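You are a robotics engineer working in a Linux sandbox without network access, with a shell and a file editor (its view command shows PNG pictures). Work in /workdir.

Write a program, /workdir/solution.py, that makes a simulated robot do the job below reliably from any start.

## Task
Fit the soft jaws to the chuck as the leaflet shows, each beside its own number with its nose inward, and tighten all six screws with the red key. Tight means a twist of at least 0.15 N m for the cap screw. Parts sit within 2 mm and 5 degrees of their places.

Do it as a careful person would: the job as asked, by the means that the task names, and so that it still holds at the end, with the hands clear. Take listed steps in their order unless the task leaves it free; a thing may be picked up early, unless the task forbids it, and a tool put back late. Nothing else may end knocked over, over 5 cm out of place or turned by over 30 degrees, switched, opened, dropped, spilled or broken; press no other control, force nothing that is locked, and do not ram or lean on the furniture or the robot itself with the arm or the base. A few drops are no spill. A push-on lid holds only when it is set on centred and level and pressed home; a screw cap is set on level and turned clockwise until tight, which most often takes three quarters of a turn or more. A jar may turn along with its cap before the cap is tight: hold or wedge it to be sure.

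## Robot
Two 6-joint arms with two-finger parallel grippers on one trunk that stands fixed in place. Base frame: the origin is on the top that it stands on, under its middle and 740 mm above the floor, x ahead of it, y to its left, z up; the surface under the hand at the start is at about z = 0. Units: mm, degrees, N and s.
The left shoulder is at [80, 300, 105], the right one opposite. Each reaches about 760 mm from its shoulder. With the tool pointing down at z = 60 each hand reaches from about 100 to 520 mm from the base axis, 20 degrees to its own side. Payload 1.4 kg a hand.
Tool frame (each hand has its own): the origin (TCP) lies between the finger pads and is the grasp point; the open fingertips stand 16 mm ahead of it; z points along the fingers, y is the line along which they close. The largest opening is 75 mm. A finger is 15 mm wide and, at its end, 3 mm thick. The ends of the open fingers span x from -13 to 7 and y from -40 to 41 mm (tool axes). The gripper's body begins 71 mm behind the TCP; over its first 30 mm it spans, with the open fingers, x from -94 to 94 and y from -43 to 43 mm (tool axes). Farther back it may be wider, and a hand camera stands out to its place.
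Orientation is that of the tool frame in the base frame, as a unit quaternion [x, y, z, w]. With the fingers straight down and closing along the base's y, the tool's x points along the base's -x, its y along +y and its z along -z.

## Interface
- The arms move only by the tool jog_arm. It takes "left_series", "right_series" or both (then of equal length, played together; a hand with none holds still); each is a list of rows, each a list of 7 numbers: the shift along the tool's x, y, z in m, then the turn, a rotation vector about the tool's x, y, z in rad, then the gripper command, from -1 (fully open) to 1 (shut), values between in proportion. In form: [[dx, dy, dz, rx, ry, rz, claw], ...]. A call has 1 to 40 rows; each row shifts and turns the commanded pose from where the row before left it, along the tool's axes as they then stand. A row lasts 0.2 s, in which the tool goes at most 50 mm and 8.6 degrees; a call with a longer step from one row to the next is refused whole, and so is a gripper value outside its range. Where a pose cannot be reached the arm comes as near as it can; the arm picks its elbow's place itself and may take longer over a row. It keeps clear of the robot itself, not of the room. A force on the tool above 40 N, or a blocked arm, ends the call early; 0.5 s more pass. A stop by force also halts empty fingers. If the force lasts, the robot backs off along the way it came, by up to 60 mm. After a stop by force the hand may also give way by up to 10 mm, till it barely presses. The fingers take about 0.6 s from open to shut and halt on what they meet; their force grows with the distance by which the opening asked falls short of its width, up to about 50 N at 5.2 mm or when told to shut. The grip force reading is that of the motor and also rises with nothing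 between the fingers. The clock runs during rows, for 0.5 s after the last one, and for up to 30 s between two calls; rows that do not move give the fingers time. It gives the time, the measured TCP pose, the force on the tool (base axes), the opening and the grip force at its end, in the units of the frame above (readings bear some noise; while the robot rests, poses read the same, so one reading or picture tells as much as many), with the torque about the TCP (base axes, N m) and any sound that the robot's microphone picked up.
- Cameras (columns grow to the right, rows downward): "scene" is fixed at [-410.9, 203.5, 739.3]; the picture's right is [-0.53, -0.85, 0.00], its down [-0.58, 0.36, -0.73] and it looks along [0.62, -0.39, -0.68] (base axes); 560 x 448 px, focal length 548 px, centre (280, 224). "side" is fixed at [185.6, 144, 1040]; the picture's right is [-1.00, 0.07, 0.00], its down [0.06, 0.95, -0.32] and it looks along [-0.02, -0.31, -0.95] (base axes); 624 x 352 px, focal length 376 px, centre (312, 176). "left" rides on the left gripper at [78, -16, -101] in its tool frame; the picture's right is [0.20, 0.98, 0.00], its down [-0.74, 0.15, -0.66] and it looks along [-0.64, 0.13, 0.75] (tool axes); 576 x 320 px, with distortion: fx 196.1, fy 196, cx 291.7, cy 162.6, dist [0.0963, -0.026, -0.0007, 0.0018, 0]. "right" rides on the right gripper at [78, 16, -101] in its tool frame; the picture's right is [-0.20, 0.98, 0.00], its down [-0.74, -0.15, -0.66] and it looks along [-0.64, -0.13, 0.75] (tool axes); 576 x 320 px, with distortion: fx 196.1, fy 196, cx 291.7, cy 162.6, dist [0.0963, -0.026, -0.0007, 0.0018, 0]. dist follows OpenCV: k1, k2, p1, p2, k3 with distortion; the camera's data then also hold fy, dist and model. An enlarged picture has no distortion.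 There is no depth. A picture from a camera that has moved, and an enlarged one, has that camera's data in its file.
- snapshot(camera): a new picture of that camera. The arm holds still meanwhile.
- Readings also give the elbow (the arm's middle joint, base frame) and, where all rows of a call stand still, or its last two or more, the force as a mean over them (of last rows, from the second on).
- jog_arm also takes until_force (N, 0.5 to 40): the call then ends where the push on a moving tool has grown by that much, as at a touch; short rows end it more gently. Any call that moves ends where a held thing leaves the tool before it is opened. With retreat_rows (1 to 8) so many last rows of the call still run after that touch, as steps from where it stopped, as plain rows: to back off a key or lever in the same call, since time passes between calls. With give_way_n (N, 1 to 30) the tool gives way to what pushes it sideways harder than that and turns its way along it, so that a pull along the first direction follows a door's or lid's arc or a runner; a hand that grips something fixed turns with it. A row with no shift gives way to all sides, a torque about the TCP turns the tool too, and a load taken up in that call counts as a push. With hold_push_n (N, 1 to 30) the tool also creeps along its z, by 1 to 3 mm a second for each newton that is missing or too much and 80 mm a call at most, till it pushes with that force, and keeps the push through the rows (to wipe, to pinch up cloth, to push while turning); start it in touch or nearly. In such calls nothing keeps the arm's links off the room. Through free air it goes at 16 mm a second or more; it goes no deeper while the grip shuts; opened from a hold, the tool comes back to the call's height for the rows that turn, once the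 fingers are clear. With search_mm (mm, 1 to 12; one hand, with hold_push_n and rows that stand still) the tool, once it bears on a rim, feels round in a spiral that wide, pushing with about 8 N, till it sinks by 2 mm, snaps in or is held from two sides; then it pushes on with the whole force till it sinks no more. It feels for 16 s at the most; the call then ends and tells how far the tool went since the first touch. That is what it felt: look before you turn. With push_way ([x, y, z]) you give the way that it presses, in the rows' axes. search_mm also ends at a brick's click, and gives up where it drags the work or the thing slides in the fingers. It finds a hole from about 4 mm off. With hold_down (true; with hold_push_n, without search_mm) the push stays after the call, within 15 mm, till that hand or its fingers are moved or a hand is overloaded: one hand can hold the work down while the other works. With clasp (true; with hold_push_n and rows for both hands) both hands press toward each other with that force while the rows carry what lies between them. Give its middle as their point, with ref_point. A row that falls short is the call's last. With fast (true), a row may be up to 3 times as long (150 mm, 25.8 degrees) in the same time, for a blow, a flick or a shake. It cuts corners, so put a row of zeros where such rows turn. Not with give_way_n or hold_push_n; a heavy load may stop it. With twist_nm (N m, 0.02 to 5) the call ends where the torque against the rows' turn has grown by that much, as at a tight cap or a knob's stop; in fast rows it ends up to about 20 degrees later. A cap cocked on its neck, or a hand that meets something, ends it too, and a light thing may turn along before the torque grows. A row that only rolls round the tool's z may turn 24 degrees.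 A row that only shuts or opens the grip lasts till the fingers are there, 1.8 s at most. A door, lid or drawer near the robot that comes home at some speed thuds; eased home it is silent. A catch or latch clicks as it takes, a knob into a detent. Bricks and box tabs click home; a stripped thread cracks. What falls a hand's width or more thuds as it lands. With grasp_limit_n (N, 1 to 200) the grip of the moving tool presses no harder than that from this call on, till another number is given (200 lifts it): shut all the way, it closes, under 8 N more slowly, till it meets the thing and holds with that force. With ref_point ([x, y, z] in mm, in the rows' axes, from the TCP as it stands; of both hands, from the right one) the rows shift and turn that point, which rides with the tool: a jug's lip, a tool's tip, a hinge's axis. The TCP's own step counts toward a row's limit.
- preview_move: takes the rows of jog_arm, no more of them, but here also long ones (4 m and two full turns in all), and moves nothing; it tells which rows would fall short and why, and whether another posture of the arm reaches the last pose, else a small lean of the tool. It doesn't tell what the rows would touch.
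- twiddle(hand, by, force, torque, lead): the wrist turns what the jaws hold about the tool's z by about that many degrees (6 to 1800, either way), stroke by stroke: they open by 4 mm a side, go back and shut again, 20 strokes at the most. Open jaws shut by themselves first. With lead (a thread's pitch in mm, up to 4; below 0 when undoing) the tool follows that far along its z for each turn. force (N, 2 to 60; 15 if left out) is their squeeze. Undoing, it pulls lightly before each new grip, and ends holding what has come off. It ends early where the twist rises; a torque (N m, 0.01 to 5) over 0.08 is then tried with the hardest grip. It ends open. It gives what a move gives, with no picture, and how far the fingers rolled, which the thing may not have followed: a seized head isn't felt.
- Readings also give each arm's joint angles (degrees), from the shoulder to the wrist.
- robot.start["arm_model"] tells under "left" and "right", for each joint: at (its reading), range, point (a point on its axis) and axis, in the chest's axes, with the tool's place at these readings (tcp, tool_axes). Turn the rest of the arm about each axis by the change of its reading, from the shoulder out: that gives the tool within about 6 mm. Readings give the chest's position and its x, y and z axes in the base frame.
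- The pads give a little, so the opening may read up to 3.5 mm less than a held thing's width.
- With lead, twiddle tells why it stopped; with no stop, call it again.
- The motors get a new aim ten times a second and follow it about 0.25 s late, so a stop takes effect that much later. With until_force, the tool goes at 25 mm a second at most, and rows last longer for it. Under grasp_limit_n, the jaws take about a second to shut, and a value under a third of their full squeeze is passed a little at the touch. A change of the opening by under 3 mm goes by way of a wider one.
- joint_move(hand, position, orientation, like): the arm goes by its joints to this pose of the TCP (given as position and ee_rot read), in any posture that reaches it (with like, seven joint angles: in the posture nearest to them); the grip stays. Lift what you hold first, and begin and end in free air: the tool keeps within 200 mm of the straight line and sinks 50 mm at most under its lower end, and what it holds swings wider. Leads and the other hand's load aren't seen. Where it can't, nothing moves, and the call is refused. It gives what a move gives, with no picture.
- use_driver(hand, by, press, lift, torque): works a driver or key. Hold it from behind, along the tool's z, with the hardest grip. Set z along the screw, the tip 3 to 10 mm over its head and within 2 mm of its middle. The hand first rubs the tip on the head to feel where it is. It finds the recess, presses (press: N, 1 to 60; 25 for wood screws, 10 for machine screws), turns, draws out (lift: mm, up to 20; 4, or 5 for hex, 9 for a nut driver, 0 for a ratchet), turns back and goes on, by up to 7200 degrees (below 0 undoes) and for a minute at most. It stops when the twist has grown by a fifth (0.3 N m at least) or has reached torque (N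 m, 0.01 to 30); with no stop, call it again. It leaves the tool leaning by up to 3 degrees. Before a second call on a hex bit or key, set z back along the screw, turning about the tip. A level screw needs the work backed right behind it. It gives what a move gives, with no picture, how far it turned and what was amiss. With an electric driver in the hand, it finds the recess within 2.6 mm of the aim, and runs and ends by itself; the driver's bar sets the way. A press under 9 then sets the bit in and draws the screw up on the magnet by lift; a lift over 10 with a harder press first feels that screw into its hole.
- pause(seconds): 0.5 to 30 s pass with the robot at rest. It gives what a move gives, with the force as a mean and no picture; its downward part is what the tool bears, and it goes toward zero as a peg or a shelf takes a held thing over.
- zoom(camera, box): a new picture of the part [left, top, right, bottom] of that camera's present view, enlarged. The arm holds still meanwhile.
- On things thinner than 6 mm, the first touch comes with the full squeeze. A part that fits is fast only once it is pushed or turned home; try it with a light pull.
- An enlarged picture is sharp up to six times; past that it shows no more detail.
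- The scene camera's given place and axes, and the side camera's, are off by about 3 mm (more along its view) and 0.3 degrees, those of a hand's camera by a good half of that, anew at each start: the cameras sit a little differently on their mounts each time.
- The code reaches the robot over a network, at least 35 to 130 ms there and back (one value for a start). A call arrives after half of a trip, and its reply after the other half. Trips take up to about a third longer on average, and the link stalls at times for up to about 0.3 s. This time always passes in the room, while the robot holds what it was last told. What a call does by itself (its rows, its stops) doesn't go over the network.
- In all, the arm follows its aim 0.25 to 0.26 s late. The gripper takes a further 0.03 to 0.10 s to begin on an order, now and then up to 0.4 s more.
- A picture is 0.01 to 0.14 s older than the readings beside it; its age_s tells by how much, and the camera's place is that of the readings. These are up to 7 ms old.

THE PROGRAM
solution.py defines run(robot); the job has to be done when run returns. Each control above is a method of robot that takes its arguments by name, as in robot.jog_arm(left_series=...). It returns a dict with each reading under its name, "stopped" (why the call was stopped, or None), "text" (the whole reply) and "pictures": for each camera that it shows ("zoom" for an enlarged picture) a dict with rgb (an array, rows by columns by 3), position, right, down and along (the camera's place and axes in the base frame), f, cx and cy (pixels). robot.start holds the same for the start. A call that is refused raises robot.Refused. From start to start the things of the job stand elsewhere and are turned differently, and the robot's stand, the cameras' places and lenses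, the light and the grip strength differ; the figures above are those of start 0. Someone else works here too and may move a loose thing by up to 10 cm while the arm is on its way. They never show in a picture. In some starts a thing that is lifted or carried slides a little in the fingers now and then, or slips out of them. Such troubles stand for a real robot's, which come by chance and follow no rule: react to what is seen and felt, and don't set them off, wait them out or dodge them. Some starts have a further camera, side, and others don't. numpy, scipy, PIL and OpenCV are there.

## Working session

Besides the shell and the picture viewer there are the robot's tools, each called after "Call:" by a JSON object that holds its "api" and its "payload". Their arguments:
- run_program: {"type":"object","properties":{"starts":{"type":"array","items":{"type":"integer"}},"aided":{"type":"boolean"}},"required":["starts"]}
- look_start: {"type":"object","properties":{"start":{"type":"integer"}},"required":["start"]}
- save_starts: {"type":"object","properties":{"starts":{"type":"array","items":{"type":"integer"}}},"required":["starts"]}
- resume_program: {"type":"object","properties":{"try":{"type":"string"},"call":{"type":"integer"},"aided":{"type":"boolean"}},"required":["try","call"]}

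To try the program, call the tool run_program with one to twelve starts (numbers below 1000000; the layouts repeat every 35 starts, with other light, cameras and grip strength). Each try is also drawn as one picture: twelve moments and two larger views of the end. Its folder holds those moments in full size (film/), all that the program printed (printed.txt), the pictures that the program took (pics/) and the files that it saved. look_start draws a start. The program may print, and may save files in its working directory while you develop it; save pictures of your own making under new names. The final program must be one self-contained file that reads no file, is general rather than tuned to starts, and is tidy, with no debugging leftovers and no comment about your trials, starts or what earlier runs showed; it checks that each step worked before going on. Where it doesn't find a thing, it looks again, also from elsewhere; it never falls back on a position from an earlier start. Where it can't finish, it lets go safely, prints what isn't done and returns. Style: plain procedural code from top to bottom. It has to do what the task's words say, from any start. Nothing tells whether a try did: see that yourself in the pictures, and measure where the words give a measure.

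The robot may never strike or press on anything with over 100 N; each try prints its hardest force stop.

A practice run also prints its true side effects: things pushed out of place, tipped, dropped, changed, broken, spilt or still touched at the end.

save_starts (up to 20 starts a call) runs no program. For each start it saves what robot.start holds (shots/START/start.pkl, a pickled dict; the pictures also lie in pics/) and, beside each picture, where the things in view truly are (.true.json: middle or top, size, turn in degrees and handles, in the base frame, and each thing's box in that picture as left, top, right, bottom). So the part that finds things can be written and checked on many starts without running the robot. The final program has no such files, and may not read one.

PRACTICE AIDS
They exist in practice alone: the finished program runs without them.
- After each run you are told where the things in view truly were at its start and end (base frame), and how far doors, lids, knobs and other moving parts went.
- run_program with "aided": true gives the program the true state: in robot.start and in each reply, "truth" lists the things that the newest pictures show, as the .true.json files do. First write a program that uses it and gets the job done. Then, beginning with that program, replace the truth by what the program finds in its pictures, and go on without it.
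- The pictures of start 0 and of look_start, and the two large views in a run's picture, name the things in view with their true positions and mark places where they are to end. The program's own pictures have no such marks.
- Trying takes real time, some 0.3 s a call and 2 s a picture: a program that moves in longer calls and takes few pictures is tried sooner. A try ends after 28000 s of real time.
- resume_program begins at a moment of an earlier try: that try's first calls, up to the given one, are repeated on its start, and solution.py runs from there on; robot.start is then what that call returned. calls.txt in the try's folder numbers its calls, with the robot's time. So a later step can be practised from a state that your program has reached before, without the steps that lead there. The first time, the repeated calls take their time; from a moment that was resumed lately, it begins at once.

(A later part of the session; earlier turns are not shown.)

```bash
cd /workdir; cat dev/m5.py
```

```text
from m4 import *

# ---------------------------------------------------------------- looking round


def wide_view(arm):
    return prepare(look(arm, box=[0, 0, *arm.size]), arm.mount)


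def peaks(picture, colour, sigma, least, most=12):
    """Pixels of small patches that stand out in this colour, strongest first."""
    plane = picture.rgb.astype("f4") @ np.array(colour, "f4")
    if colour is DARK:
        plane = -60 * np.log(15 - plane)
    blob = cv2.GaussianBlur(plane, (0, 0), sigma) - cv2.GaussianBlur(plane, (0, 0), 3 * sigma)
    blob[picture.hidden > 0] = 0
    width = 2 * int(2.5 * sigma) + 1
    v, u = np.nonzero((blob >= cv2.dilate(blob, np.ones((width, width)))) & (blob > least))
    order = np.argsort(-blob[v, u])[:most]
    return np.c_[u, v][order].astype(float)


def spot_chuck(picture):
    """The best place for the chuck that pairs of coloured labels suggest: (score, pose)."""
    chuck, best = make_chuck(np.eye(4)), (0., None)
    labels = [polar(62, 30 + 120 * k) for k in range(3)]
    spots = [at_height(picture, peaks(picture, HUES[k], 2.5, 14, 8), CHUCK_TOP) for k in range(3)]
    for k in range(3):
        known = labels[(k + 1) % 3] - labels[k]
        for a in spots[k]:
            for b in spots[(k + 1) % 3]:
                if abs(np.linalg.norm(b - a) / np.linalg.norm(known) - 1) < .25 and np.linalg.norm(a - picture.pose[:3, 3]) < 520:
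                    yaw = (np.arctan2(*(b - a)[1::-1]) - np.arctan2(*known[1::-1])) / DEG
                    T = flat(*(a + b) / 2, yaw) @ frame(-labels[k] - known / 2)
                    found = fit([picture], T, chuck.outline, (20, 20, 20, 4, 4, 6), reaches=(6, 4, 2.5, 2))
                    if found.count > best[0]:
                        best = found.count, found.pose
    return best


def table_map(pictures, middle, half, step, z=0.):
    """The pictures laid on a level plane: their colours (NaN where unseen) and the plane's points."""
    axis = np.arange(-half, half + 1, step)
    points = np.stack([*np.meshgrid(middle[0] + axis, middle[1] + axis), np.full((len(axis),) * 2, z)], -1)
    layers = []
    for picture in pictures:
        X = apply(inverse(picture.pose), points)
        layers.append(np.where(in_sight(picture, X)[..., None], sample(blurred(picture, 1.), pixels(picture, X)), np.nan))
    return np.array(layers), points


def spot_leaflet(pictures, chuck):
    """The card stands behind the chuck and faces the robot. Its foot is a long straight border between the table and white paper."""
    layers, points = table_map(pictures, chuck.pose[:2, 3], 480, 4.)
    white, n = layers.min(-1), len(points)
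    seen = np.isfinite(white)
    white = (np.nansum(white, 0) / np.maximum(seen.sum(0), 1)).astype("f4")
    planes = np.dstack([white, seen.any(0).astype("f4")])
    best = (0., None)
    for yaw in np.arctan2(*chuck.pose[1::-1, 3]) / DEG + np.arange(-160, 21, 2):
        M = cv2.getRotationMatrix2D(((n - 1) / 2,) * 2, yaw, 1)
        turned = cv2.warpAffine(planes, M, (n, n))

        def mean(width, dx, dy):
            box = np.roll(cv2.blur(turned, (width, 4)), (-dy, -dx), (0, 1))
            return box[..., 0] / np.maximum(box[..., 1], .01), box[..., 1]
        (paper, a), (table, b) = mean(105, 0, 3), mean(105, 0, -2)
        score = (paper - table) * np.minimum(np.minimum(a, b) / .7, 1)
        for side in (-1, 1):
            (inner, a), (outer, b) = mean(5, side * 49, 3), mean(5, side * 57, 3)
            score += .2 * (inner - outer) * np.minimum(a, b)
        score[:n // 2 + 20] = score[n // 2 + 90:] = score[:, :n // 2 - 75] = score[:, n // 2 + 75:] = 0
        v, u = np.unravel_index(np.argmax(score), score.shape)
        if score[v, u] > best[0]:
            best = score[v, u], flat(*chuck.pose[:2, 3], 0, yaw) @ frame((4 * (u - (n - 1) / 2), 4 * (v - (n - 1) / 2) + 96, 0))
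    return best


def lookout(arm, heading, radius=180., roll=0.):
    return frame(np.r_[arm.base, 0] + polar(radius, heading, 195.), facing(heading, radius / 9 - 12) @ spin(2, roll * DEG))


def bearing_of(arm, point):
    return np.arctan2(point[1] - arm.base[1], point[0] - arm.base[0]) / DEG


def of_kind(arm, *kinds):
    return [t for t in arm.things if t.kind in kinds]


def locate(picture, thing, poses, reach, spread, level=True):
    """Search for the thing within reach (mm) of these poses, then fit it. spread as for fit."""
    scale = picture.f / np.linalg.norm(poses[0][:3, 3] - picture.pose[:3, 3])
    score, T = slide(picture, poses, thing.outline, reach * scale, level or None)
    coarse = max(4., reach * scale / 6)
    found = fit([picture], T, thing.outline, spread, reaches=(coarse, (coarse + 3) / 2, 3, 2.5, 2.5))
    found.score = score
    return found


def viewpoints(arm, point, spot, yaws, tilts, leans, margin):
    """Free poses from which the point lies at that spot of the tool's frame, with their joint readings."""
    yaw, tilt, lean = grid(bearing_of(arm, point) + np.array(yaws), tilts, leans)
    R = facing(yaw, tilt, lean)
    poses = frame(point - R @ np.array(spot, float), R)
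    spare, free = rate(arm, poses, floor=arm.floor)
    poses = poses[(spare > 3) & (free > margin)]
    return poses, joints_for(arm, poses)


def spread_out(arm, poses, q, count):
    """That many of the poses, as unlike as can be, in an order that keeps the way short."""
    chosen = [np.argmin(span(q, arm.q))]
    while len(chosen) < min(count, len(q)):
        chosen.append(np.argmax(np.min([np.linalg.norm((q - q[k]) * [1, 1.5, 1.5, 1, 1.2, .7], axis=1) for k in chosen], 0)))
    here, order = arm.q, []
    while chosen:
        order.append(chosen.pop(np.argmin(span(q[chosen], here))))
        here = q[order[-1]]
    return poses[order]


def sight(arm, thing, reach, hide=()):
    """Look at a thing that stands about where it is thought to be. Returns the picture and the fit."""
    picture = view(arm, outline_points(thing), 4 + reach, hide)
    return picture, locate(picture, thing, [thing.pose], reach, (reach, reach, reach, 4, 4, 5), False)


def calibrate_on(arm, thing, height, spot, count):
    point = apply(thing.pose, (0, 0, 0 if thing.kind == "chuck" else 20))
    poses, q = viewpoints(arm, point, spot, range(-105, 106, 15), (-10, 0, 10, 20, 30, 40, 50), (-25, -12, 0, 12, 25), 12)
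    if len(poses) == 0:
        raise Trouble("no place to look at the " + thing.kind + " from")
    for T in spread_out(arm, poses, q, count):
        travel(arm, T)
        picture, found = sight(arm, thing, 14)
        dbg("cal", round(found.share, 2), found.count, between(thing.pose, found.pose)[:3], arm.q / DEG)
        if found.share > .55 and found.count > 70:
            note_sighting(arm, picture, found)
            calibrate(arm, thing, height)
    dbg("calibrated", len(arm.samples), arm.bias / DEG, arm.sag / DEG, between(arm.stated_mount, arm.mount) / [1, 1, 1, DEG, DEG, DEG], thing.pose[:3, 3], yaw_of(thing.pose))


def find_chuck(arm):
    """Sweep the table with the hand's camera; find the chuck and the leaflet, and calibrate on the chuck."""
    here, pictures, chuck = true_pose(arm), [], None
    bearing, radius = bearing_of(arm, here[:3, 3]), np.linalg.norm(here[:2, 3] - arm.base)
    raised = frame(np.r_[arm.base, 0] + polar(radius - 15, bearing, max(here[2, 3], 150)), facing(bearing, 10))
    play(arm, eased(arm.aim, np.clip(joints_for(arm, np.array([raised, lookout(arm, bearing)])), LOW, HIGH), 12))
    for heading in (-45, -15, 10, 35, 60, 85):
        play(arm, eased(arm.aim, [joints_for(arm, lookout(arm, heading))], 12))
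        pictures.append(wide_view(arm))
        count, T = spot_chuck(pictures[-1])
        if count > 130:
            chuck = make_chuck(T)
            picture, found = sight(arm, chuck, 5)
            note_sighting(arm, picture, found)
    if chuck is None:
        raise Trouble("the chuck isn't found")
    calibrate(arm, chuck, CHUCK_TOP)
    leaflet = make_leaflet(np.eye(4), 25)
    arm.things += [chuck, leaflet]
    for berth in (25, 8):
        for picture in pictures:
            picture.pose = true_pose(arm, picture.q) @ arm.mount
        leaflet.pose, leaflet.berth = spot_leaflet(pictures, chuck)[1], berth
        dbg("leaflet", leaflet.pose[:2, 3], yaw_of(leaflet.pose))
        if berth == 25:
            calibrate_on(arm, chuck, CHUCK_TOP, (25, 0, 105), 9)
    arm.things.append(make_wall(chuck, leaflet))
    return chuck


def park(arm):
    """Fold the arm, then swing it away to its own side."""
    side, folded = 1 if arm.hand == "left" else -1, lookout(arm, arm.q[0] / DEG, 170)
    if side * arm.q[0] < 60 * DEG and rate(arm, folded[None], floor=arm.floor)[1][0] > 5:
        travel(arm, folded)
        play(arm, eased(arm.aim, route(arm, joints_for(arm, lookout(arm, side * 85, 170))), 12))
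    travel(arm, lookout(arm, side * 100, 230))


def behind(picture, points, things):
    """Which of these points are hidden by the things."""
    eye = picture.pose[:3, 3]
    return distance(points[:, None] + np.linspace(0, 1, 80)[:, None] * (eye - points[:, None]), things).min(1) < 0


def suspects(arm, picture, spots, height, far, screens):
    """The points at this height which these pixels show, unless too far off or behind things of those kinds."""
    points = at_height(picture, spots, height)
    points = points[np.linalg.norm(points - picture.pose[:3, 3], axis=1) < far]
    return points[~behind(picture, points, of_kind(arm, "mast", "leaflet", *screens))]


def box_about(point, half, low=0, high=0):
    return point + np.c_[tuple(grid((-half, half), (-half, half), (low, high)))]


def hue_number(colour):
    """Which of the three label colours this is most like."""
    tint = colour - colour.mean(-1, keepdims=True)
    return np.argmax(tint @ unit(np.array([[1, -.42, -.58], [.55, .4, -.95], [-1, .1, .9]])).T, -1)


def spot_jaw(arm, picture, k):
    """Enlarge each patch of this jaw's colour until one proves to be the jaw."""
    spots = peaks(picture, HUES[k], 2., 9, 14)
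    spots = spots[hue_number(blurred(picture, 1.)[spots[:, 1].astype(int), spots[:, 0].astype(int)]) == k]
    for point in suspects(arm, picture, spots, 22, 560, ("chuck", "block", "key", "holder", "jaw"))[:3]:
        close, jaw = view(arm, box_about(point, 55), 2), make_jaw(k, np.eye(4))
        found = locate(close, jaw, [flat(*point[:2], 0, yaw) for yaw in range(0, 360, 12)], 26, (20, 20, 10, 3, 3, 10))
        label = sample(blurred(close, 1.), project(close, apply(found.pose, np.c_[tuple(grid((-3, 3), (-8, 8), (30,)))]))[None])
        dbg("jaw?", k, point, round(found.score, 2), round(found.share, 2), found.count, found.pose[:3, 3], round(yaw_of(found.pose)))
        if found.share > .62 and found.count > 45 and hue_number(label[0].mean(0)) == k:
            jaw.pose = flat(*at_height(close, project(close, apply(found.pose, 24 * UP)), 24)[:2], 0, yaw_of(found.pose))
            return arm.things.append(jaw)


def spot_jaws(arm, picture):
    for k in {0, 1, 2} - {jaw.number for jaw in of_kind(arm, "jaw")}:
        spot_jaw(arm, picture, k)
    return len(of_kind(arm, "jaw")) == 3


def spot_key(arm, picture):
    """Enlarge each red patch until one proves to be the key's handle, standing in its holder."""
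    for point in suspects(arm, picture, peaks(picture, RED, 4., 8, 8), KEY, 750, ("chuck", "jaw"))[:3]:
        close, key, bearing = view(arm, box_about(point, 50, -80, 15), 2), make_key(np.eye(4), 36), bearing_of(arm, point)
        found = locate(close, key, [flat(*point[:2], 10, bearing + yaw) for yaw in range(-84, 90, 12)], 35, (30, 30, 3, 1.5, 1.5, 10))
        dbg("key?", point, round(found.score, 2), round(found.share, 2), found.count, found.pose[:3, 3], round(yaw_of(found.pose)))
        if found.share > .76 and found.count > 55:
            key.pose = flat(*at_height(close, project(close, apply(found.pose, (0, 0, 90))), 100)[:2], 10, yaw_of(found.pose))
            arm.things[:] = [t for t in arm.things if t.kind != "holder"] + [key, make_holder(key)]
            return True
    return False


def spot_block(arm, picture):
    """Enlarge each wide patch of the colour of wood until one proves to be the block."""
    for point in suspects(arm, picture, peaks(picture, TAN, 11., 12, 4), BLOCK, 600, ("chuck", "jaw", "key", "holder"))[:3]:
        layers, points = table_map([picture], point, 160, 4., BLOCK)
        tan = np.nan_to_num(layers[0] @ TAN, nan=-999)
        regions = cv2.connectedComponents((tan > (tan[38:43, 38:43].max() + np.median(tan[tan > -999])) / 2).astype("u1"))[1]
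        wood = points[regions == regions[38:43, 38:43].max()]
        if 4500 < 16 * len(wood) < 24000:
            close, block = view(arm, box_about(wood.mean(0), 90), 2), make_block(np.eye(4))
            found = locate(close, block, [flat(*wood.mean(0)[:2], 0, yaw) for yaw in range(0, 180, 6)], 45, (30, 30, 3, 1, 1, 10))
            dbg("block?", wood.mean(0), 16 * len(wood), round(found.score, 2), round(found.share, 2), found.count, found.pose[:3, 3], round(yaw_of(found.pose)))
            if found.share > .62 and found.count > 40:
                block.pose = flat(*at_height(close, project(close, apply(found.pose, BLOCK * UP)), BLOCK)[:2], 0, yaw_of(found.pose))
                return arm.things.append(block)


def rests(arm, point):
    """The ways in which a screw can stand, lean or lie about this point."""
    screws, ground = [], [0.]
    for chuck in of_kind(arm, "chuck"):
        out = np.abs(apply(inverse(chuck.pose), point)[:2]).max() - 95
        ground = [0.] * int(out > -12) + [PLATE] * int(out < 12)
    for block in of_kind(arm, "block"):
        local = apply(inverse(block.pose), point)[:2]
        out = np.abs(local) - (70, 50)
        for hole in apply(block.pose, BLOCK_HOLES[np.linalg.norm(BLOCK_HOLES[:, :2] - local, axis=1) < 34]):
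            screws.append(make_screw(frame([*(hole + .25 * (point - hole))[:2], PLATE]), BLOCK - PLATE))
        if abs(out.max()) < 28:
            ways = [yaw_of(block.pose) + (180 * (local[k] > 0), 270 - 180 * (local[k] < 0))[k] for k in (0, 1) if abs(out[k]) < 28]
            screws += [make_screw(flat(*point[:2], 16.5, way + more) @ frame(R=spin(1, 35 * DEG)) @ frame(-17.5 * UP)) for way in ways for more in (-20, 0, 20)]
        ground = ground * int(out.max() > -20) + [BLOCK] * int(out.max() < 5)
    for z in ground:
        screws += [make_screw(frame([*point[:2], z]))] * int(z < BLOCK)
        screws += [make_screw(flat(*point[:2], z + 5.4, yaw) @ frame(R=spin(1, 84 * DEG)) @ frame(-17.5 * UP)) for yaw in range(0, 360, 15)]
    return screws


def screw_view(arm, point, half):
    """An enlarged picture of a screw's place, with the chuck and its jaws masked where they stand in front."""
    picture = view(arm, box_about(point, half, -5, 5), 2, [jaw for jaw in of_kind(arm, "jaw") if jaw.placed and point[2] < CHUCK_TOP])
    if point[2] < CHUCK_TOP:
        cover(picture, apply(of_kind(arm, "chuck")[0].pose, polar(83.5, np.arange(0, 360, 10))))
    return picture


def darkness(picture, screw):
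    """How bright the brighter parts of the screw's axis are, against what lies beside it."""
    rows, _, u, normal = lay_outline(picture, screw.pose, screw.outline)
    axis = apply(inverse(picture.pose) @ screw.pose, np.linspace(screw.sunk + 3, SCREW - 3, 12)[:, None] * UP)
    axis = pixels(picture, axis[in_sight(picture, axis)])
    if len(u) == 0 or len(axis) == 0:
        return 9.
    inside, beside = (sample(blurred(picture, 1.5), p[None])[0].mean(1) for p in (axis, u + 5 * normal))
    return np.percentile(inside, 80) / np.median(beside)


def make_out_screw(arm, pictures, point, reach):
    """The screw, standing, leaning or lying, that best explains these pictures of the point, if any does."""
    lifted = [Bag(**{**vars(p), "rgb": 40 * np.log(25 + p.rgb.astype("f4")), "blurs": {}}) for p in pictures]
    best, screws = (.55, None), rests(arm, point)
    for upright, views in ((True, pictures), (False, lifted)):
        guesses = []
        for screw in [s for s in screws if (s.pose[2, 2] > .99) == upright and best[0] < .85]:
            scores, poses = zip(*[slide(p, [screw.pose], screw.outline, reach * p.f / np.linalg.norm(point - p.pose[:3, 3]), True) for p in views])
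            screw.pose = poses[-1]
            guesses.append((np.mean(scores) - .015 * np.linalg.norm((poses[0] - poses[-1])[:3, 3]), screw))
        for score, screw in [guess for guess in sorted(guesses, key=lambda guess: -guess[0]) if guess[0] > .5][:1 if upright else 2]:
            middle = middle_of(screw)
            poses = [flat(*middle, yaw) @ frame(-middle) @ screw.pose for yaw in ([0] if upright else range(-9, 10, 3))]
            found = locate(views[-1], screw, poses, 3, (1.5, 1.5, 1.5, 1, 1, 1) if upright else (1, 1, 1, 6, 4, 1))
            screw.pose = found.pose
            dbg("screw?", point, "score %.2f share %.2f n %d dark %.2f tilt %.0f sunk %d" % (score, found.share, found.count, darkness(pictures[-1], screw), np.arccos(min(1, screw.pose[2, 2])) / DEG, screw.sunk), middle_of(screw))
            if found.share > best[0] and found.count > 32 - 8 * len(pictures) and darkness(pictures[-1], screw) < 2 * found.share - .85:
                best = found.share, screw
    return best[1]


def stands_apart(picture, point):
    """Whether the dark patch at this point has lighter ground on most sides."""
    scale, image = picture.f / np.linalg.norm(point - picture.pose[:3, 3]), blurred(picture, 1.)
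    light = sample(image, (project(picture, point) + polar(np.r_[0, np.full(16, 24 * scale)], 22.5 * np.arange(17))[:, :2])[None])[0].mean(1)
    return (light[1:] > 1.3 * light[0] + 3).sum() > 9


def spot_screws(arm, picture):
    """Enlarge each dark patch of about a screw's size."""
    for point in suspects(arm, picture, peaks(picture, DARK, 2.2, 12, 40), 20, 520, ("jaw", "key", "holder")):
        known = [Bag(pose=s.pose, solids=s.solids, berth=7) for s in of_kind(arm, "screw")]
        bodies = [Bag(pose=c.pose, solids=c.solids[:1]) for c in of_kind(arm, "chuck")]
        if len(known) < 6 and 90 < np.linalg.norm(point[:2] - arm.base) < 720 and stands_apart(picture, point) and not behind(picture, point[None], known + bodies)[0]:
            screw = make_out_screw(arm, [screw_view(arm, point, 27)], point, 14)
            if screw and distance(middle_of(screw), known) > 0:
                arm.things.append(screw)
    return len(of_kind(arm, "screw")) == 6


def spot_tools(arm, picture):
    spot_jaws(arm, picture)
    if not of_kind(arm, "key"):
        spot_key(arm, picture)
    if not of_kind(arm, "block"):
        spot_block(arm, picture)
    return bool(of_kind(arm, "key") and of_kind(arm, "block"))


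def survey(arm, middle, reach, spotter, stops):
    """Look over the table about a point, always from where most that is new shows, till the spotter has all it seeks."""
    off = np.c_[tuple(grid(*[np.arange(-reach, reach, 30)] * 2, (18,)))] + [*arm.dice.uniform(0, 30, 2), 0]
    points, away = off + [*middle[:2], 0], np.linalg.norm(off, axis=1) / reach
    hidden = (distance(points, arm.things) < 0) | (apply(inverse(of_kind(arm, "leaflet")[0].pose), points)[:, 1] > 60)
    chance = np.maximum(1 - away ** 2, 0) ** 2 * ~hidden
    heading, radius, roll = grid(range(-105, 121, 15) if arm.hand == "right" else range(-130, -39, 15), (170, 240, 310, 380), range(-90, 91, 45))
    poses = lookout(arm, heading + arm.dice.uniform(-5, 5), radius, roll)
    spare, free = rate(arm, poses, floor=arm.floor)
    poses = poses[(spare > 1) & (free > 15)]
    X = apply(inverse(poses @ arm.mount), points)
    blank = prepare(Bag(rgb=np.zeros(arm.size[::-1]), pose=arm.mount, gap=arm.gap, **arm.lens), arm.mount)
    shown, q = in_sight(blank, X) & (np.linalg.norm(X, axis=2) < 460), joints_for(arm, poses)
    for _ in range(min(stops, len(poses))):
        k = np.argmax(shown @ chance / (1 + span(q, arm.q) / 400))
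        travel(arm, poses[k])
        picture = wide_view(arm)
        dbg("lookout", arm.hand, poses[k][:3, 3], round(q[k, 5] / DEG), spotter.__name__, "%.1f of %.1f" % (shown[k] @ chance, chance.sum()))
        if spotter(arm, picture):
            return True
        chance[shown[k]] *= np.where(behind(picture, points[shown[k]], arm.things), .6, .12)
        shown[k] = False
    return False
```

```bash
cd /workdir; cat dev/m9.py dev/rec.py; cat tmp/lg.py tmp/ck.py tmp/ed.py tmp/build.py dev/head.txt
```

```text
from m8 import *

# ---------------------------------------------------------------- the screws

COUNTERBORE = 6.8


def screw_hold(angle, askew=0, shank=False):
    """The tool's pose in a screw's frame when the fingertips hold its head or shank, at this angle to its axis."""
    R = facing(0, angle) @ spin(2, askew * DEG)
    return frame([0, 0, 9 if shank else 31.5] - R @ [0, 0, 12.5 if shank else 11], R)


def plan_put(arm, hole, hold):
    """The best yaw at which to bring a screw so held into this hole: (merit, yaw)."""
    turns = np.arange(-150, 151, 10)
    yaws = bearing_of(arm, mouth_of(hole)) + turns
    poses = frame(mouth_of(hole), spin(2, yaws * DEG)) @ hold
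    across = np.abs(np.sin((yaws - yaw_of(hole.jaw.pose)) * DEG))
    merits = merit(*rate_stack(arm, poses, (18, -20), 20, [hole.jaw]), (12, 8)) - np.abs(turns) / 600 - across / 5
    return merits.max(), yaws[np.argmax(merits)]


def plan_pick(arm, screw, hole):
    """The best way to take this screw, for that hole if one is given: (merit, its pose turned to the hand, hold, opening)."""
    poses, best = screw.pose @ frame(R=spin(2, np.arange(0, 360, 7.5) * DEG)), (-5., None, None, None)
    for_hole = grid((False,), (10, 20, 0, 30, 40, 50, 60, 70, -15, -30, -40, -50, -60), (0,))
    anyhow = grid((False, True), (-50, 45, 25, 5, -30, 90, 100, 75, 115, 60, 130, -90, -105, -75, -120), (0, 20, -20, 38, -38))
    for shank, angle, askew in zip(*(for_hole if hole else anyhow)):
        hold = screw_hold(angle, askew, shank)
        awkward = abs(angle - 10) / 100 if hole else abs(askew) / 70 + .7 * (abs(angle) > 50) + .3 * shank
        put = -9 if 2 - awkward < best[0] or shank and abs(abs(angle) - 95) > 30 else plan_put(arm, hole, hold)[0] if hole else 2
        for gap in np.array([30, 22]) - 7 * shank if put - awkward > best[0] else ():
            tools = poses @ hold
            aside = np.abs(joints_for(arm, tools)[:, 5]) / DEG / 500 + 2 * np.abs(tools[:, 2, 1]) + (30 - gap) / 60
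            merits = np.minimum(merit(*rate_stack(arm, tools, (0, 40), gap, [screw], -8), (10, 8)) - aside, put) - awkward
            if merits.max() > best[0]:
                best = merits.max(), poses[np.argmax(merits)], hold, gap
    return best


def inspect_screw(arm, screw, hover):
    """Look at a screw from aside and from the hover pose, and make out anew how it rests."""
    point, pictures = middle_of(screw), []
    sides = frame(point, spin(2, np.array([50, -50, 35, -35, 20, -20]) * DEG)) @ frame(15 * UP - point) @ hover
    spare, free = rate(arm, sides)
    for T in list(sides[(spare > 1) & (free > 10)][:1]) + [hover]:
        travel(arm, T)
        pictures.append(screw_view(arm, point, 30))
    seen = make_out_screw(arm, pictures, point, 16) or make_out_screw(arm, pictures[:1], point, 16)
    if not seen or distance(middle_of(seen), [s for s in of_kind(arm, "screw") if s is not screw]) < 2:
        lose(arm, screw, "isn't where it was seen")
    vars(screw).update(vars(seen))


def take_screw(arm, screw, hole):
    for _ in range(3):
        merit_of_it, pose, hold, gap = plan_pick(arm, screw, hole)
        if pose is None:
            lose(arm, screw, "is out of reach")
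        dbg("pick", round(merit_of_it, 2), pose[:3, 3], joints_for(arm, pose @ hold) / DEG, "angle", round(np.arcsin(hold[0, 2]) / DEG), gap)
        set_gap(arm, 44)
        inspect_screw(arm, screw, shifted(pose @ hold, 45 * UP))
        bend = np.cross(pose[:3, 2], screw.pose[:3, 2])
        if np.linalg.norm(bend) < 14 * DEG and pose[:3, 2] @ screw.pose[:3, 2] > 0:
            pose = frame(screw.pose[:3, 3], turn(bend) @ pose[:3, :3])
            if merit(*rate_stack(arm, (pose @ hold)[None], (0, 20), gap - 4, [screw], -10))[0] > 0:
                break
    else:
        raise Trouble("a screw can't be gripped")
    T = pose @ hold
    set_gap(arm, gap)
    glide(arm, shifted(T, 16 * UP))
    settle(arm, shifted(T, 16 * UP), (0, 0, 11), 1.)
    glide(arm, T, 3)
    dbg("at grasp", between(T, true_pose(arm)) / D6)
    close_on(arm, screw, pose, (9.3, 14.5) if hole else (4, 16.5))
    arm.grip = inverse(frame(hold[:3, 3] + (inverse(pose) @ true_pose(arm) - hold)[:3, 3] * [1, 0, 1], hold[:3, :3]))
    glide(arm, shifted(T, 45 * UP))
    vars(screw).update(vars(make_screw(pose)))
    check_load(arm)


def peck_in(arm, floor, yaw):
    """Set the tip on the floor of the counterbore, each time where the hole is likeliest to be, till it goes in."""
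    ray = unit(tip_of(arm) - (true_pose(arm) @ arm.mount)[:3, 3])
    errors = arm.dice.normal(0, .7, (1500, 3)) + arm.dice.normal(0, 1.3, (1500, 1)) * ray
    near = np.linalg.norm(errors[:300, None, :2] - errors[:, :2], axis=2) < 1
    belief, drift = np.ones(len(errors)), np.zeros(3)
    for k in range(9):
        guess = floor - np.r_[errors[np.argmax(near @ belief), :2], belief @ errors[:, 2] / belief.sum()]
        spot = guess - drift
        steer(arm, straight(arm, spot[2] + 3.5, yaw))
        settle(arm, flat(*spot + 3.5 * UP, yaw) @ inverse(arm.grip), arm.grip[:3, 3], .6, 2)
        above = tip_of(arm)  # DBG
        steer(arm, [station(spot + z * UP, yaw, push) for z, push in ((2, 0), (.5, 1), (0, 4), (0, 7), (0, 7))])
        tip = tip_of(arm)
        dbg("   peck", k, *[spin(2, -yaw * DEG) @ (p - floor) for p in (guess, above, tip)])
        if goes_on_down(arm, spot[2], yaw):
            return True
        miss = tip + errors - floor
        belief *= (np.exp(-(miss[:, 2] / 1.2) ** 2 / (k + 1)) + .02) * np.where(np.hypot(miss[:, 0], miss[:, 1]) < 1, .2, 1)
        drift += .4 * np.clip(tip - guess, -1, 1) * [1, 1, 0]
    return False


def hole_is_empty(arm, hole):
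    """Whether a picture from here shows the hole without a screw's head; None if it doesn't tell."""
    picture, on_jaw = sight(arm, hole.jaw, 7, of_kind(arm, "screw"))
    head = make_screw(on_jaw.pose @ frame((hole.x, 0, 31.3 + PROUD - SCREW)), SCREW - PROUD)
    found = locate(prepare(picture, arm.mount), head, [head.pose], 1, (.5, .5, 2, 1, 1, 1), False)
    dbg("   in hole", round(on_jaw.share, 2), on_jaw.count, between(hole.jaw.pose, on_jaw.pose) / D6, round(found.share, 2), found.count, (inverse(on_jaw.pose) @ found.pose)[:3, 3], darkness(picture, head))
    if on_jaw.share > .7 and on_jaw.count > 35:
        return bool(found.share < .5 or darkness(picture, head) > .55)


def check_hole(arm, hole):
    """See that the screw is in its hole; where that is in doubt, look from elsewhere."""
    verdicts = [hole_is_empty(arm, hole)]
    if verdicts[0] is not False:
        poses, q = viewpoints(arm, mouth_of(hole), (25, 0, 55), range(-90, 91, 15), (0, 10, 20, 30, 40), (-12, 0, 12), 10)
        for T in spread_out(arm, poses, q, 3) if len(q) else ():
            if False not in verdicts:
                travel(arm, T)
                verdicts.append(hole_is_empty(arm, hole))
    if False not in verdicts and True in verdicts:
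        screw, hole.screw = hole.screw, None
        lose(arm, screw, "isn't in its hole")


def put_screw(arm, hole):
    """Feel the held screw into its hole, let it drop home and see that it is there."""
    screw, jaw = arm.held, hole.jaw
    worth, yaw = plan_put(arm, hole, inverse(arm.grip))
    travel(arm, flat(*mouth_of(hole) + 18 * UP, yaw) @ inverse(arm.grip))
    check_load(arm)
    screw.pose = held_pose(arm)
    found = sight(arm, jaw, 6, of_kind(arm, "screw"))[1]
    dbg("jaw", round(worth, 2), round(found.share, 2), found.count, between(jaw.pose, found.pose) / D6, "yaw", round(wrap(yaw - yaw_of(jaw.pose))))
    mouth = apply(found.pose, (hole.x, 0, 30)) if found.share > .6 and found.count > 40 else mouth_of(hole)
    steer(arm, [station(mouth + z * UP, yaw) for z in (13, 8, 4)])
    settle(arm, flat(*mouth + 4 * UP, yaw) @ inverse(arm.grip), arm.grip[:3, 3])
    if not peck_in(arm, mouth - COUNTERBORE * UP, yaw):
        steer(arm, straight(arm, mouth[2] + 18, yaw))
        raise Trouble("a screw doesn't find its hole")
    steer(arm, straight(arm, mouth[2] - 19, yaw))
    dbg("   release", spin(2, -yaw * DEG) @ (tip_of(arm) - mouth))
    let_go(arm, 21)
    vars(screw).update(vars(make_screw(frame(mouth_of(hole) + (PROUD - SCREW) * UP), SCREW - PROUD)))
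    screw.placed, hole.screw = True, screw
    glide(arm, shifted(aimed_pose(arm), 20 * UP))
    set_gap(arm, 44)
    check_hole(arm, hole)


def lay_screw(arm):
    """Put the held screw down in the open: standing if it is held from above, else lying with its head toward the robot."""
    spots = np.r_[arm.base, 0] + polar(*grid(range(305, 441, 45), range(-25, 46, 7)))
    spots = spots[np.argsort(np.linalg.norm(spots - tip_of(arm), axis=1) / 12 - distance(spots, [t for t in arm.things if t is not arm.held]))][:10]
    way = inverse(arm.grip)[:3, 2]
    turned, lying = spin(2, -np.arctan2(way[1], way[0])), way[2] > -.6
    rest = frame(6 * UP, spin(1, 86 * DEG) @ turned) @ frame(-17.5 * UP) if lying else frame(R=turned)
    k, yaw = grid(range(len(spots)), range(-180, 180, 15))
    tools = frame(spots[k.astype(int)], spin(2, (bearing_of(arm, spots.T)[k.astype(int)] + yaw) * DEG)) @ rest @ inverse(arm.grip)
    merits = merit(*rate_stack(arm, tools, (0, 40), 24, [], -8)) + lying * np.minimum(np.abs(yaw), 165) / 50 - k / 12
    dbg("lay screw", merits.max(), yaw[np.argmax(merits)], tools[np.argmax(merits)][:3, 3])
    if merits.max() < -4:
        raise Trouble("there is no place to put a screw down")
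    T = tools[np.argmax(merits)]
    if not lying:
        return set_down(arm, T @ arm.grip)
    travel(arm, shifted(T, 40 * UP))
    glide(arm, shifted(T, 10 * UP))
    glide(arm, T, 2.5)
    let_go(arm, 24)
    glide(arm, shifted(T, 40 * UP))


def find_screws(arm, chuck):
    """Look for the missing screws where one was last seen, then all about."""
    if "screw" not in arm.hints or not survey(arm, arm.hints.pop("screw"), 200, spot_screws, 4):
        survey(arm, np.mean([t.pose[:3, 3] for t in of_kind(arm, "chuck", "block")], 0), 430, spot_screws, 12)


def set_a_screw(arm, chuck, holes):
    """Bring one screw a step nearer to the first of these holes that it can be brought to."""
    if not arm.held:
        if len(of_kind(arm, "screw")) < 6:
            find_screws(arm, chuck)
        loose = [screw for screw in of_kind(arm, "screw") if not screw.placed]
        if not loose:
            raise Trouble("a screw isn't found")
        for purpose in holes + [None]:
            merits = [plan_pick(arm, screw, purpose)[0] + arm.dice.uniform(0, .2) for screw in loose]
            if max(merits) > -4:
                break
        take_screw(arm, loose[np.argmax(merits)], purpose)
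        holes = [purpose] + holes if purpose else []
    arm.held.tries += 1
    for hole in holes if arm.held.tries < 4 else ():
        if plan_put(arm, hole, inverse(arm.grip))[0] > -5:
            return put_screw(arm, hole)
    lay_screw(arm)


def list_holes(arm, jaws):
    """The six holes, first those that take a screw from the fewest sides."""
    holes = [Bag(jaw=jaw, x=x, screw=None, turned=0., tight=False, tries=0) for jaw in jaws for x in (HOLE, -HOLE)]
    return sorted(holes, key=lambda hole: sum(plan_put(arm, hole, screw_hold(angle))[0] for angle in (-60, -50, -40, 60)))
"""Development helpers: call counting, checkpoints."""
import pickle, time, copy, types, sys, traceback
from m10 import *
np.set_printoptions(precision=2,suppress=True,linewidth=200)
NOW=[0]; LOG=[]
class Counted:
    def __init__(s,robot,n=0): s.r=robot; s.n=n; s.start=robot.start; s.Refused=robot.Refused
    def __getattr__(s,name):
        f=getattr(s.r,name)
        def g(**k):
            out=f(**k); s.n+=1; s.last=out; NOW[0]=s.n
            open('trace.txt','a').write('#%d %s %s\n%s\n'%(s.n,name,{a:(len(v) if a.endswith('series') else v) for a,v in k.items()},out['text'] if name!='zoom' else ''))
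            if out.get('sound') or 'sound' in out['text'] or 'heard' in out['text']: dbg('  [call %d] SOUND'%s.n,[l for l in out['text'].split('\n') if 'sound' in l or 'heard' in l])
            return out
        return g
class Pk(pickle.Pickler):
    def persistent_id(s,o): return o.__name__ if isinstance(o,types.FunctionType) and o.__name__.endswith('_outline') else None
class Un(pickle.Unpickler):
    def persistent_load(s,n): return globals()[n]
    def find_class(s,m,n): return globals()[n] if n.endswith('_outline') else super().find_class(m,n)
def save(name,robot,arms,**state):
    for a in arms: a.robot=None; a.reading={k:v for k,v in a.reading.items() if k!='pictures'}
    with open(name+'.pkl','wb') as f: Pk(f).dump((robot.n,arms,state))
    for a in arms: a.robot=robot
def load(path,robot):
    n,arms,state=Un(open(path,'rb')).load(); r=Counted(robot,n)
    for a in arms: a.robot=r
    return r,arms,state
def pack(pic):
    p=copy.copy(pic); p.blurs={}; p.rgb=cv2.imencode(".jpg",(pic.rgb if pic.rgb.dtype=="u1" else np.clip(np.exp(pic.rgb/40)-24.5,0,255).astype("u1"))[...,::-1],[1,96,cv2.IMWRITE_JPEG_SAMPLING_FACTOR,cv2.IMWRITE_JPEG_SAMPLING_FACTOR_444])[1]; p.hidden=cv2.imencode('.png',pic.hidden)[1]; return p
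def record(tag,pic,thing,pose,**more): LOG.append(dict(tag=tag,pic=pack(pic),outline=thing.outline if thing else None,pose=pose,call=NOW[0],**more))
def dump():
    with open('log.pkl','ab') as f:
        for e in LOG: Pk(f).dump(e)
    LOG.clear()
def hook():
    space=globals(); _locate,_wide=locate,wide_view
    def locate_(picture,thing,poses,*a,**k):
        f=_locate(picture,thing,poses,*a,**k); record(thing.kind,picture,thing,f.pose.copy(),prior=poses[0].copy(),share=f.share); return f
    def wide_(arm):
        p=_wide(arm); record('wide',p,None,None); return p
    space['locate'],space['wide_view']=locate_,wide_
def drive(robot,resume=None,steps=90,until=None,prep=None,most_bad=99):
    hook(); t0=time.time(); c0=time.process_time()
    if resume: robot,(A,L),S=load('/workdir/runs/'+resume+'.pkl',robot); job=S['job']; n0=int(resume.split('/s')[-1])+1
    else: robot=Counted(robot); A,job=begin(robot); n0=0
    if prep: prep(A,job)
    bad=0
    try:
        for n in range(n0,n0+steps):
            going=attempt(A,job); bad+=job.failures>0
            save('s%d'%n,robot,[A,A.other],job=job); dump()
            dbg('== step %d call %d at %.0f s cpu %.0f sim %.0f'%(n,robot.n,time.time()-t0,time.process_time()-c0,A.reading['time']))
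            if not going: finish(A,job); break
            if bad>most_bad or until and until(A,job): break
        report(A,job)
    except Exception: traceback.print_exc(file=sys.stdout)
    finally: dump()
    return A,job
from fake import *
import sys
from rec import Un
def logs(run):
    out=[]
    with open('/workdir/runs/'+run+'/log.pkl','rb') as f:
        while True:
            try: out.append(Un(f).load())
            except EOFError: return out
def unpack(e):
    p=Bag(**vars(e['pic'])); p.rgb=np.ascontiguousarray(cv2.imdecode(p.rgb,1)[...,::-1]); p.hidden=cv2.imdecode(p.hidden,0); p.blurs={}; return p
def show(sel,cols=3):
    mont([draw(unpack(e),[(e['pose'],e['outline'])] if e['outline'] is not None else [],text='%d %s %.2f'%(e['call'],e['tag'],e.get('share',0)),gamma=.75) for e in sel],'/workdir/tmp/a.jpg',cols,min(576,1750//cols))
if __name__=='__main__':
    # usage: lg.py RUN "cond on c (call), t (tag), s (share)" cols
    sel=[e for e in logs(sys.argv[1]) if eval(sys.argv[2],dict(c=e['call'],t=e['tag'],s=e.get('share',0)))]
    print(len(sel)); show(sel[:20],int(sys.argv[3]) if len(sys.argv)>3 else 3)
from lg import *
from rec import *
def ck(name):
    n,arms_,st=Un(open('/workdir/runs/%s.pkl'%name,'rb')).load(); return arms_[0],st['job']
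def who(A,q,gap=46,skip=()):
    out={}; all_=list(A.things)
    for t in all_:
        if any(t is s for s in skip): continue
        out[t.kind+str(len(out))]=round(float(min(distance(apply(true_pose(A,q),hand_beads(A,gap)[:,:3]),[t])-hand_beads(A,gap)[:,3]).min() if 0 else (distance(apply(true_pose(A,q),hand_beads(A,gap)[:,:3]),[t])-hand_beads(A,gap)[:,3]).min()))
    o=arm_as_thing(A.other)
    for k,s in enumerate(o.solids): out['other%d'%k]=round(float((distance(apply(true_pose(A,q),hand_beads(A,gap)[:,:3]),[Bag(pose=o.pose,solids=[s])])-hand_beads(A,gap)[:,3]).min()))
    return {k:v for k,v in out.items() if v<60}
import re
def sub(f,a,b,n=1):
    f='/workdir/dev/'+f+'.py'; s=open(f).read(); assert a in s,(f,a); open(f,'w').write(s.replace(a,b) if n==0 else s.replace(a,b,n))
def swap(f,name,new):
    f='/workdir/dev/'+f+'.py'; s=open(f).read(); m=re.search(r'^def %s\(.*?(?=^def |^# ---|\Z)'%name,s,re.S|re.M); assert m,name
    open(f,'w').write((s[:m.start()]+(new.strip('\n')+'\n\n\n' if new else '')+s[m.end():]).rstrip('\n')+'\n')
"""build.py clean | build.py dbg "<drive arguments>" [extra code file]"""
import re,sys,ast
def merged():
    parts=[]
    for k in range(1,11):
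        s=open('/workdir/dev/m%d.py'%k).read()
        parts.append(re.sub(r'^from m\d+ import \*\n+','',s).strip('\n'))
    return '\n\n\n'.join(parts)+'\n'
s=merged()
if sys.argv[1]=='clean':
    s=''.join(l for l in s.splitlines(True) if '# DBG' not in l and not l.strip().startswith('dbg('))
    s=open('/workdir/dev/head.txt').read()+s
    out=sys.argv[2] if len(sys.argv)>2 else '/workdir/solution.py'
else:
    s+='\n\n'+open('/workdir/dev/rec.py').read().replace('from m10 import *\n','')
    if len(sys.argv)>3: s+='\n'+open(sys.argv[3]).read()
    s+='\ndef run(robot): drive(robot,%s)\n'%sys.argv[2]
    out='/workdir/solution.py'
ast.parse(s); open(out,'w').write(s); print(out,len(s.splitlines()),'lines')
"""Fit the three soft jaws to the chuck, put in their six screws and tighten them with the red key.

Things are found by fitting their outlines to enlarged pictures of the hand cameras. The arm is first
calibrated on the chuck; the last millimetres of each fit are found by touch. Units: mm and degrees.
"""
```

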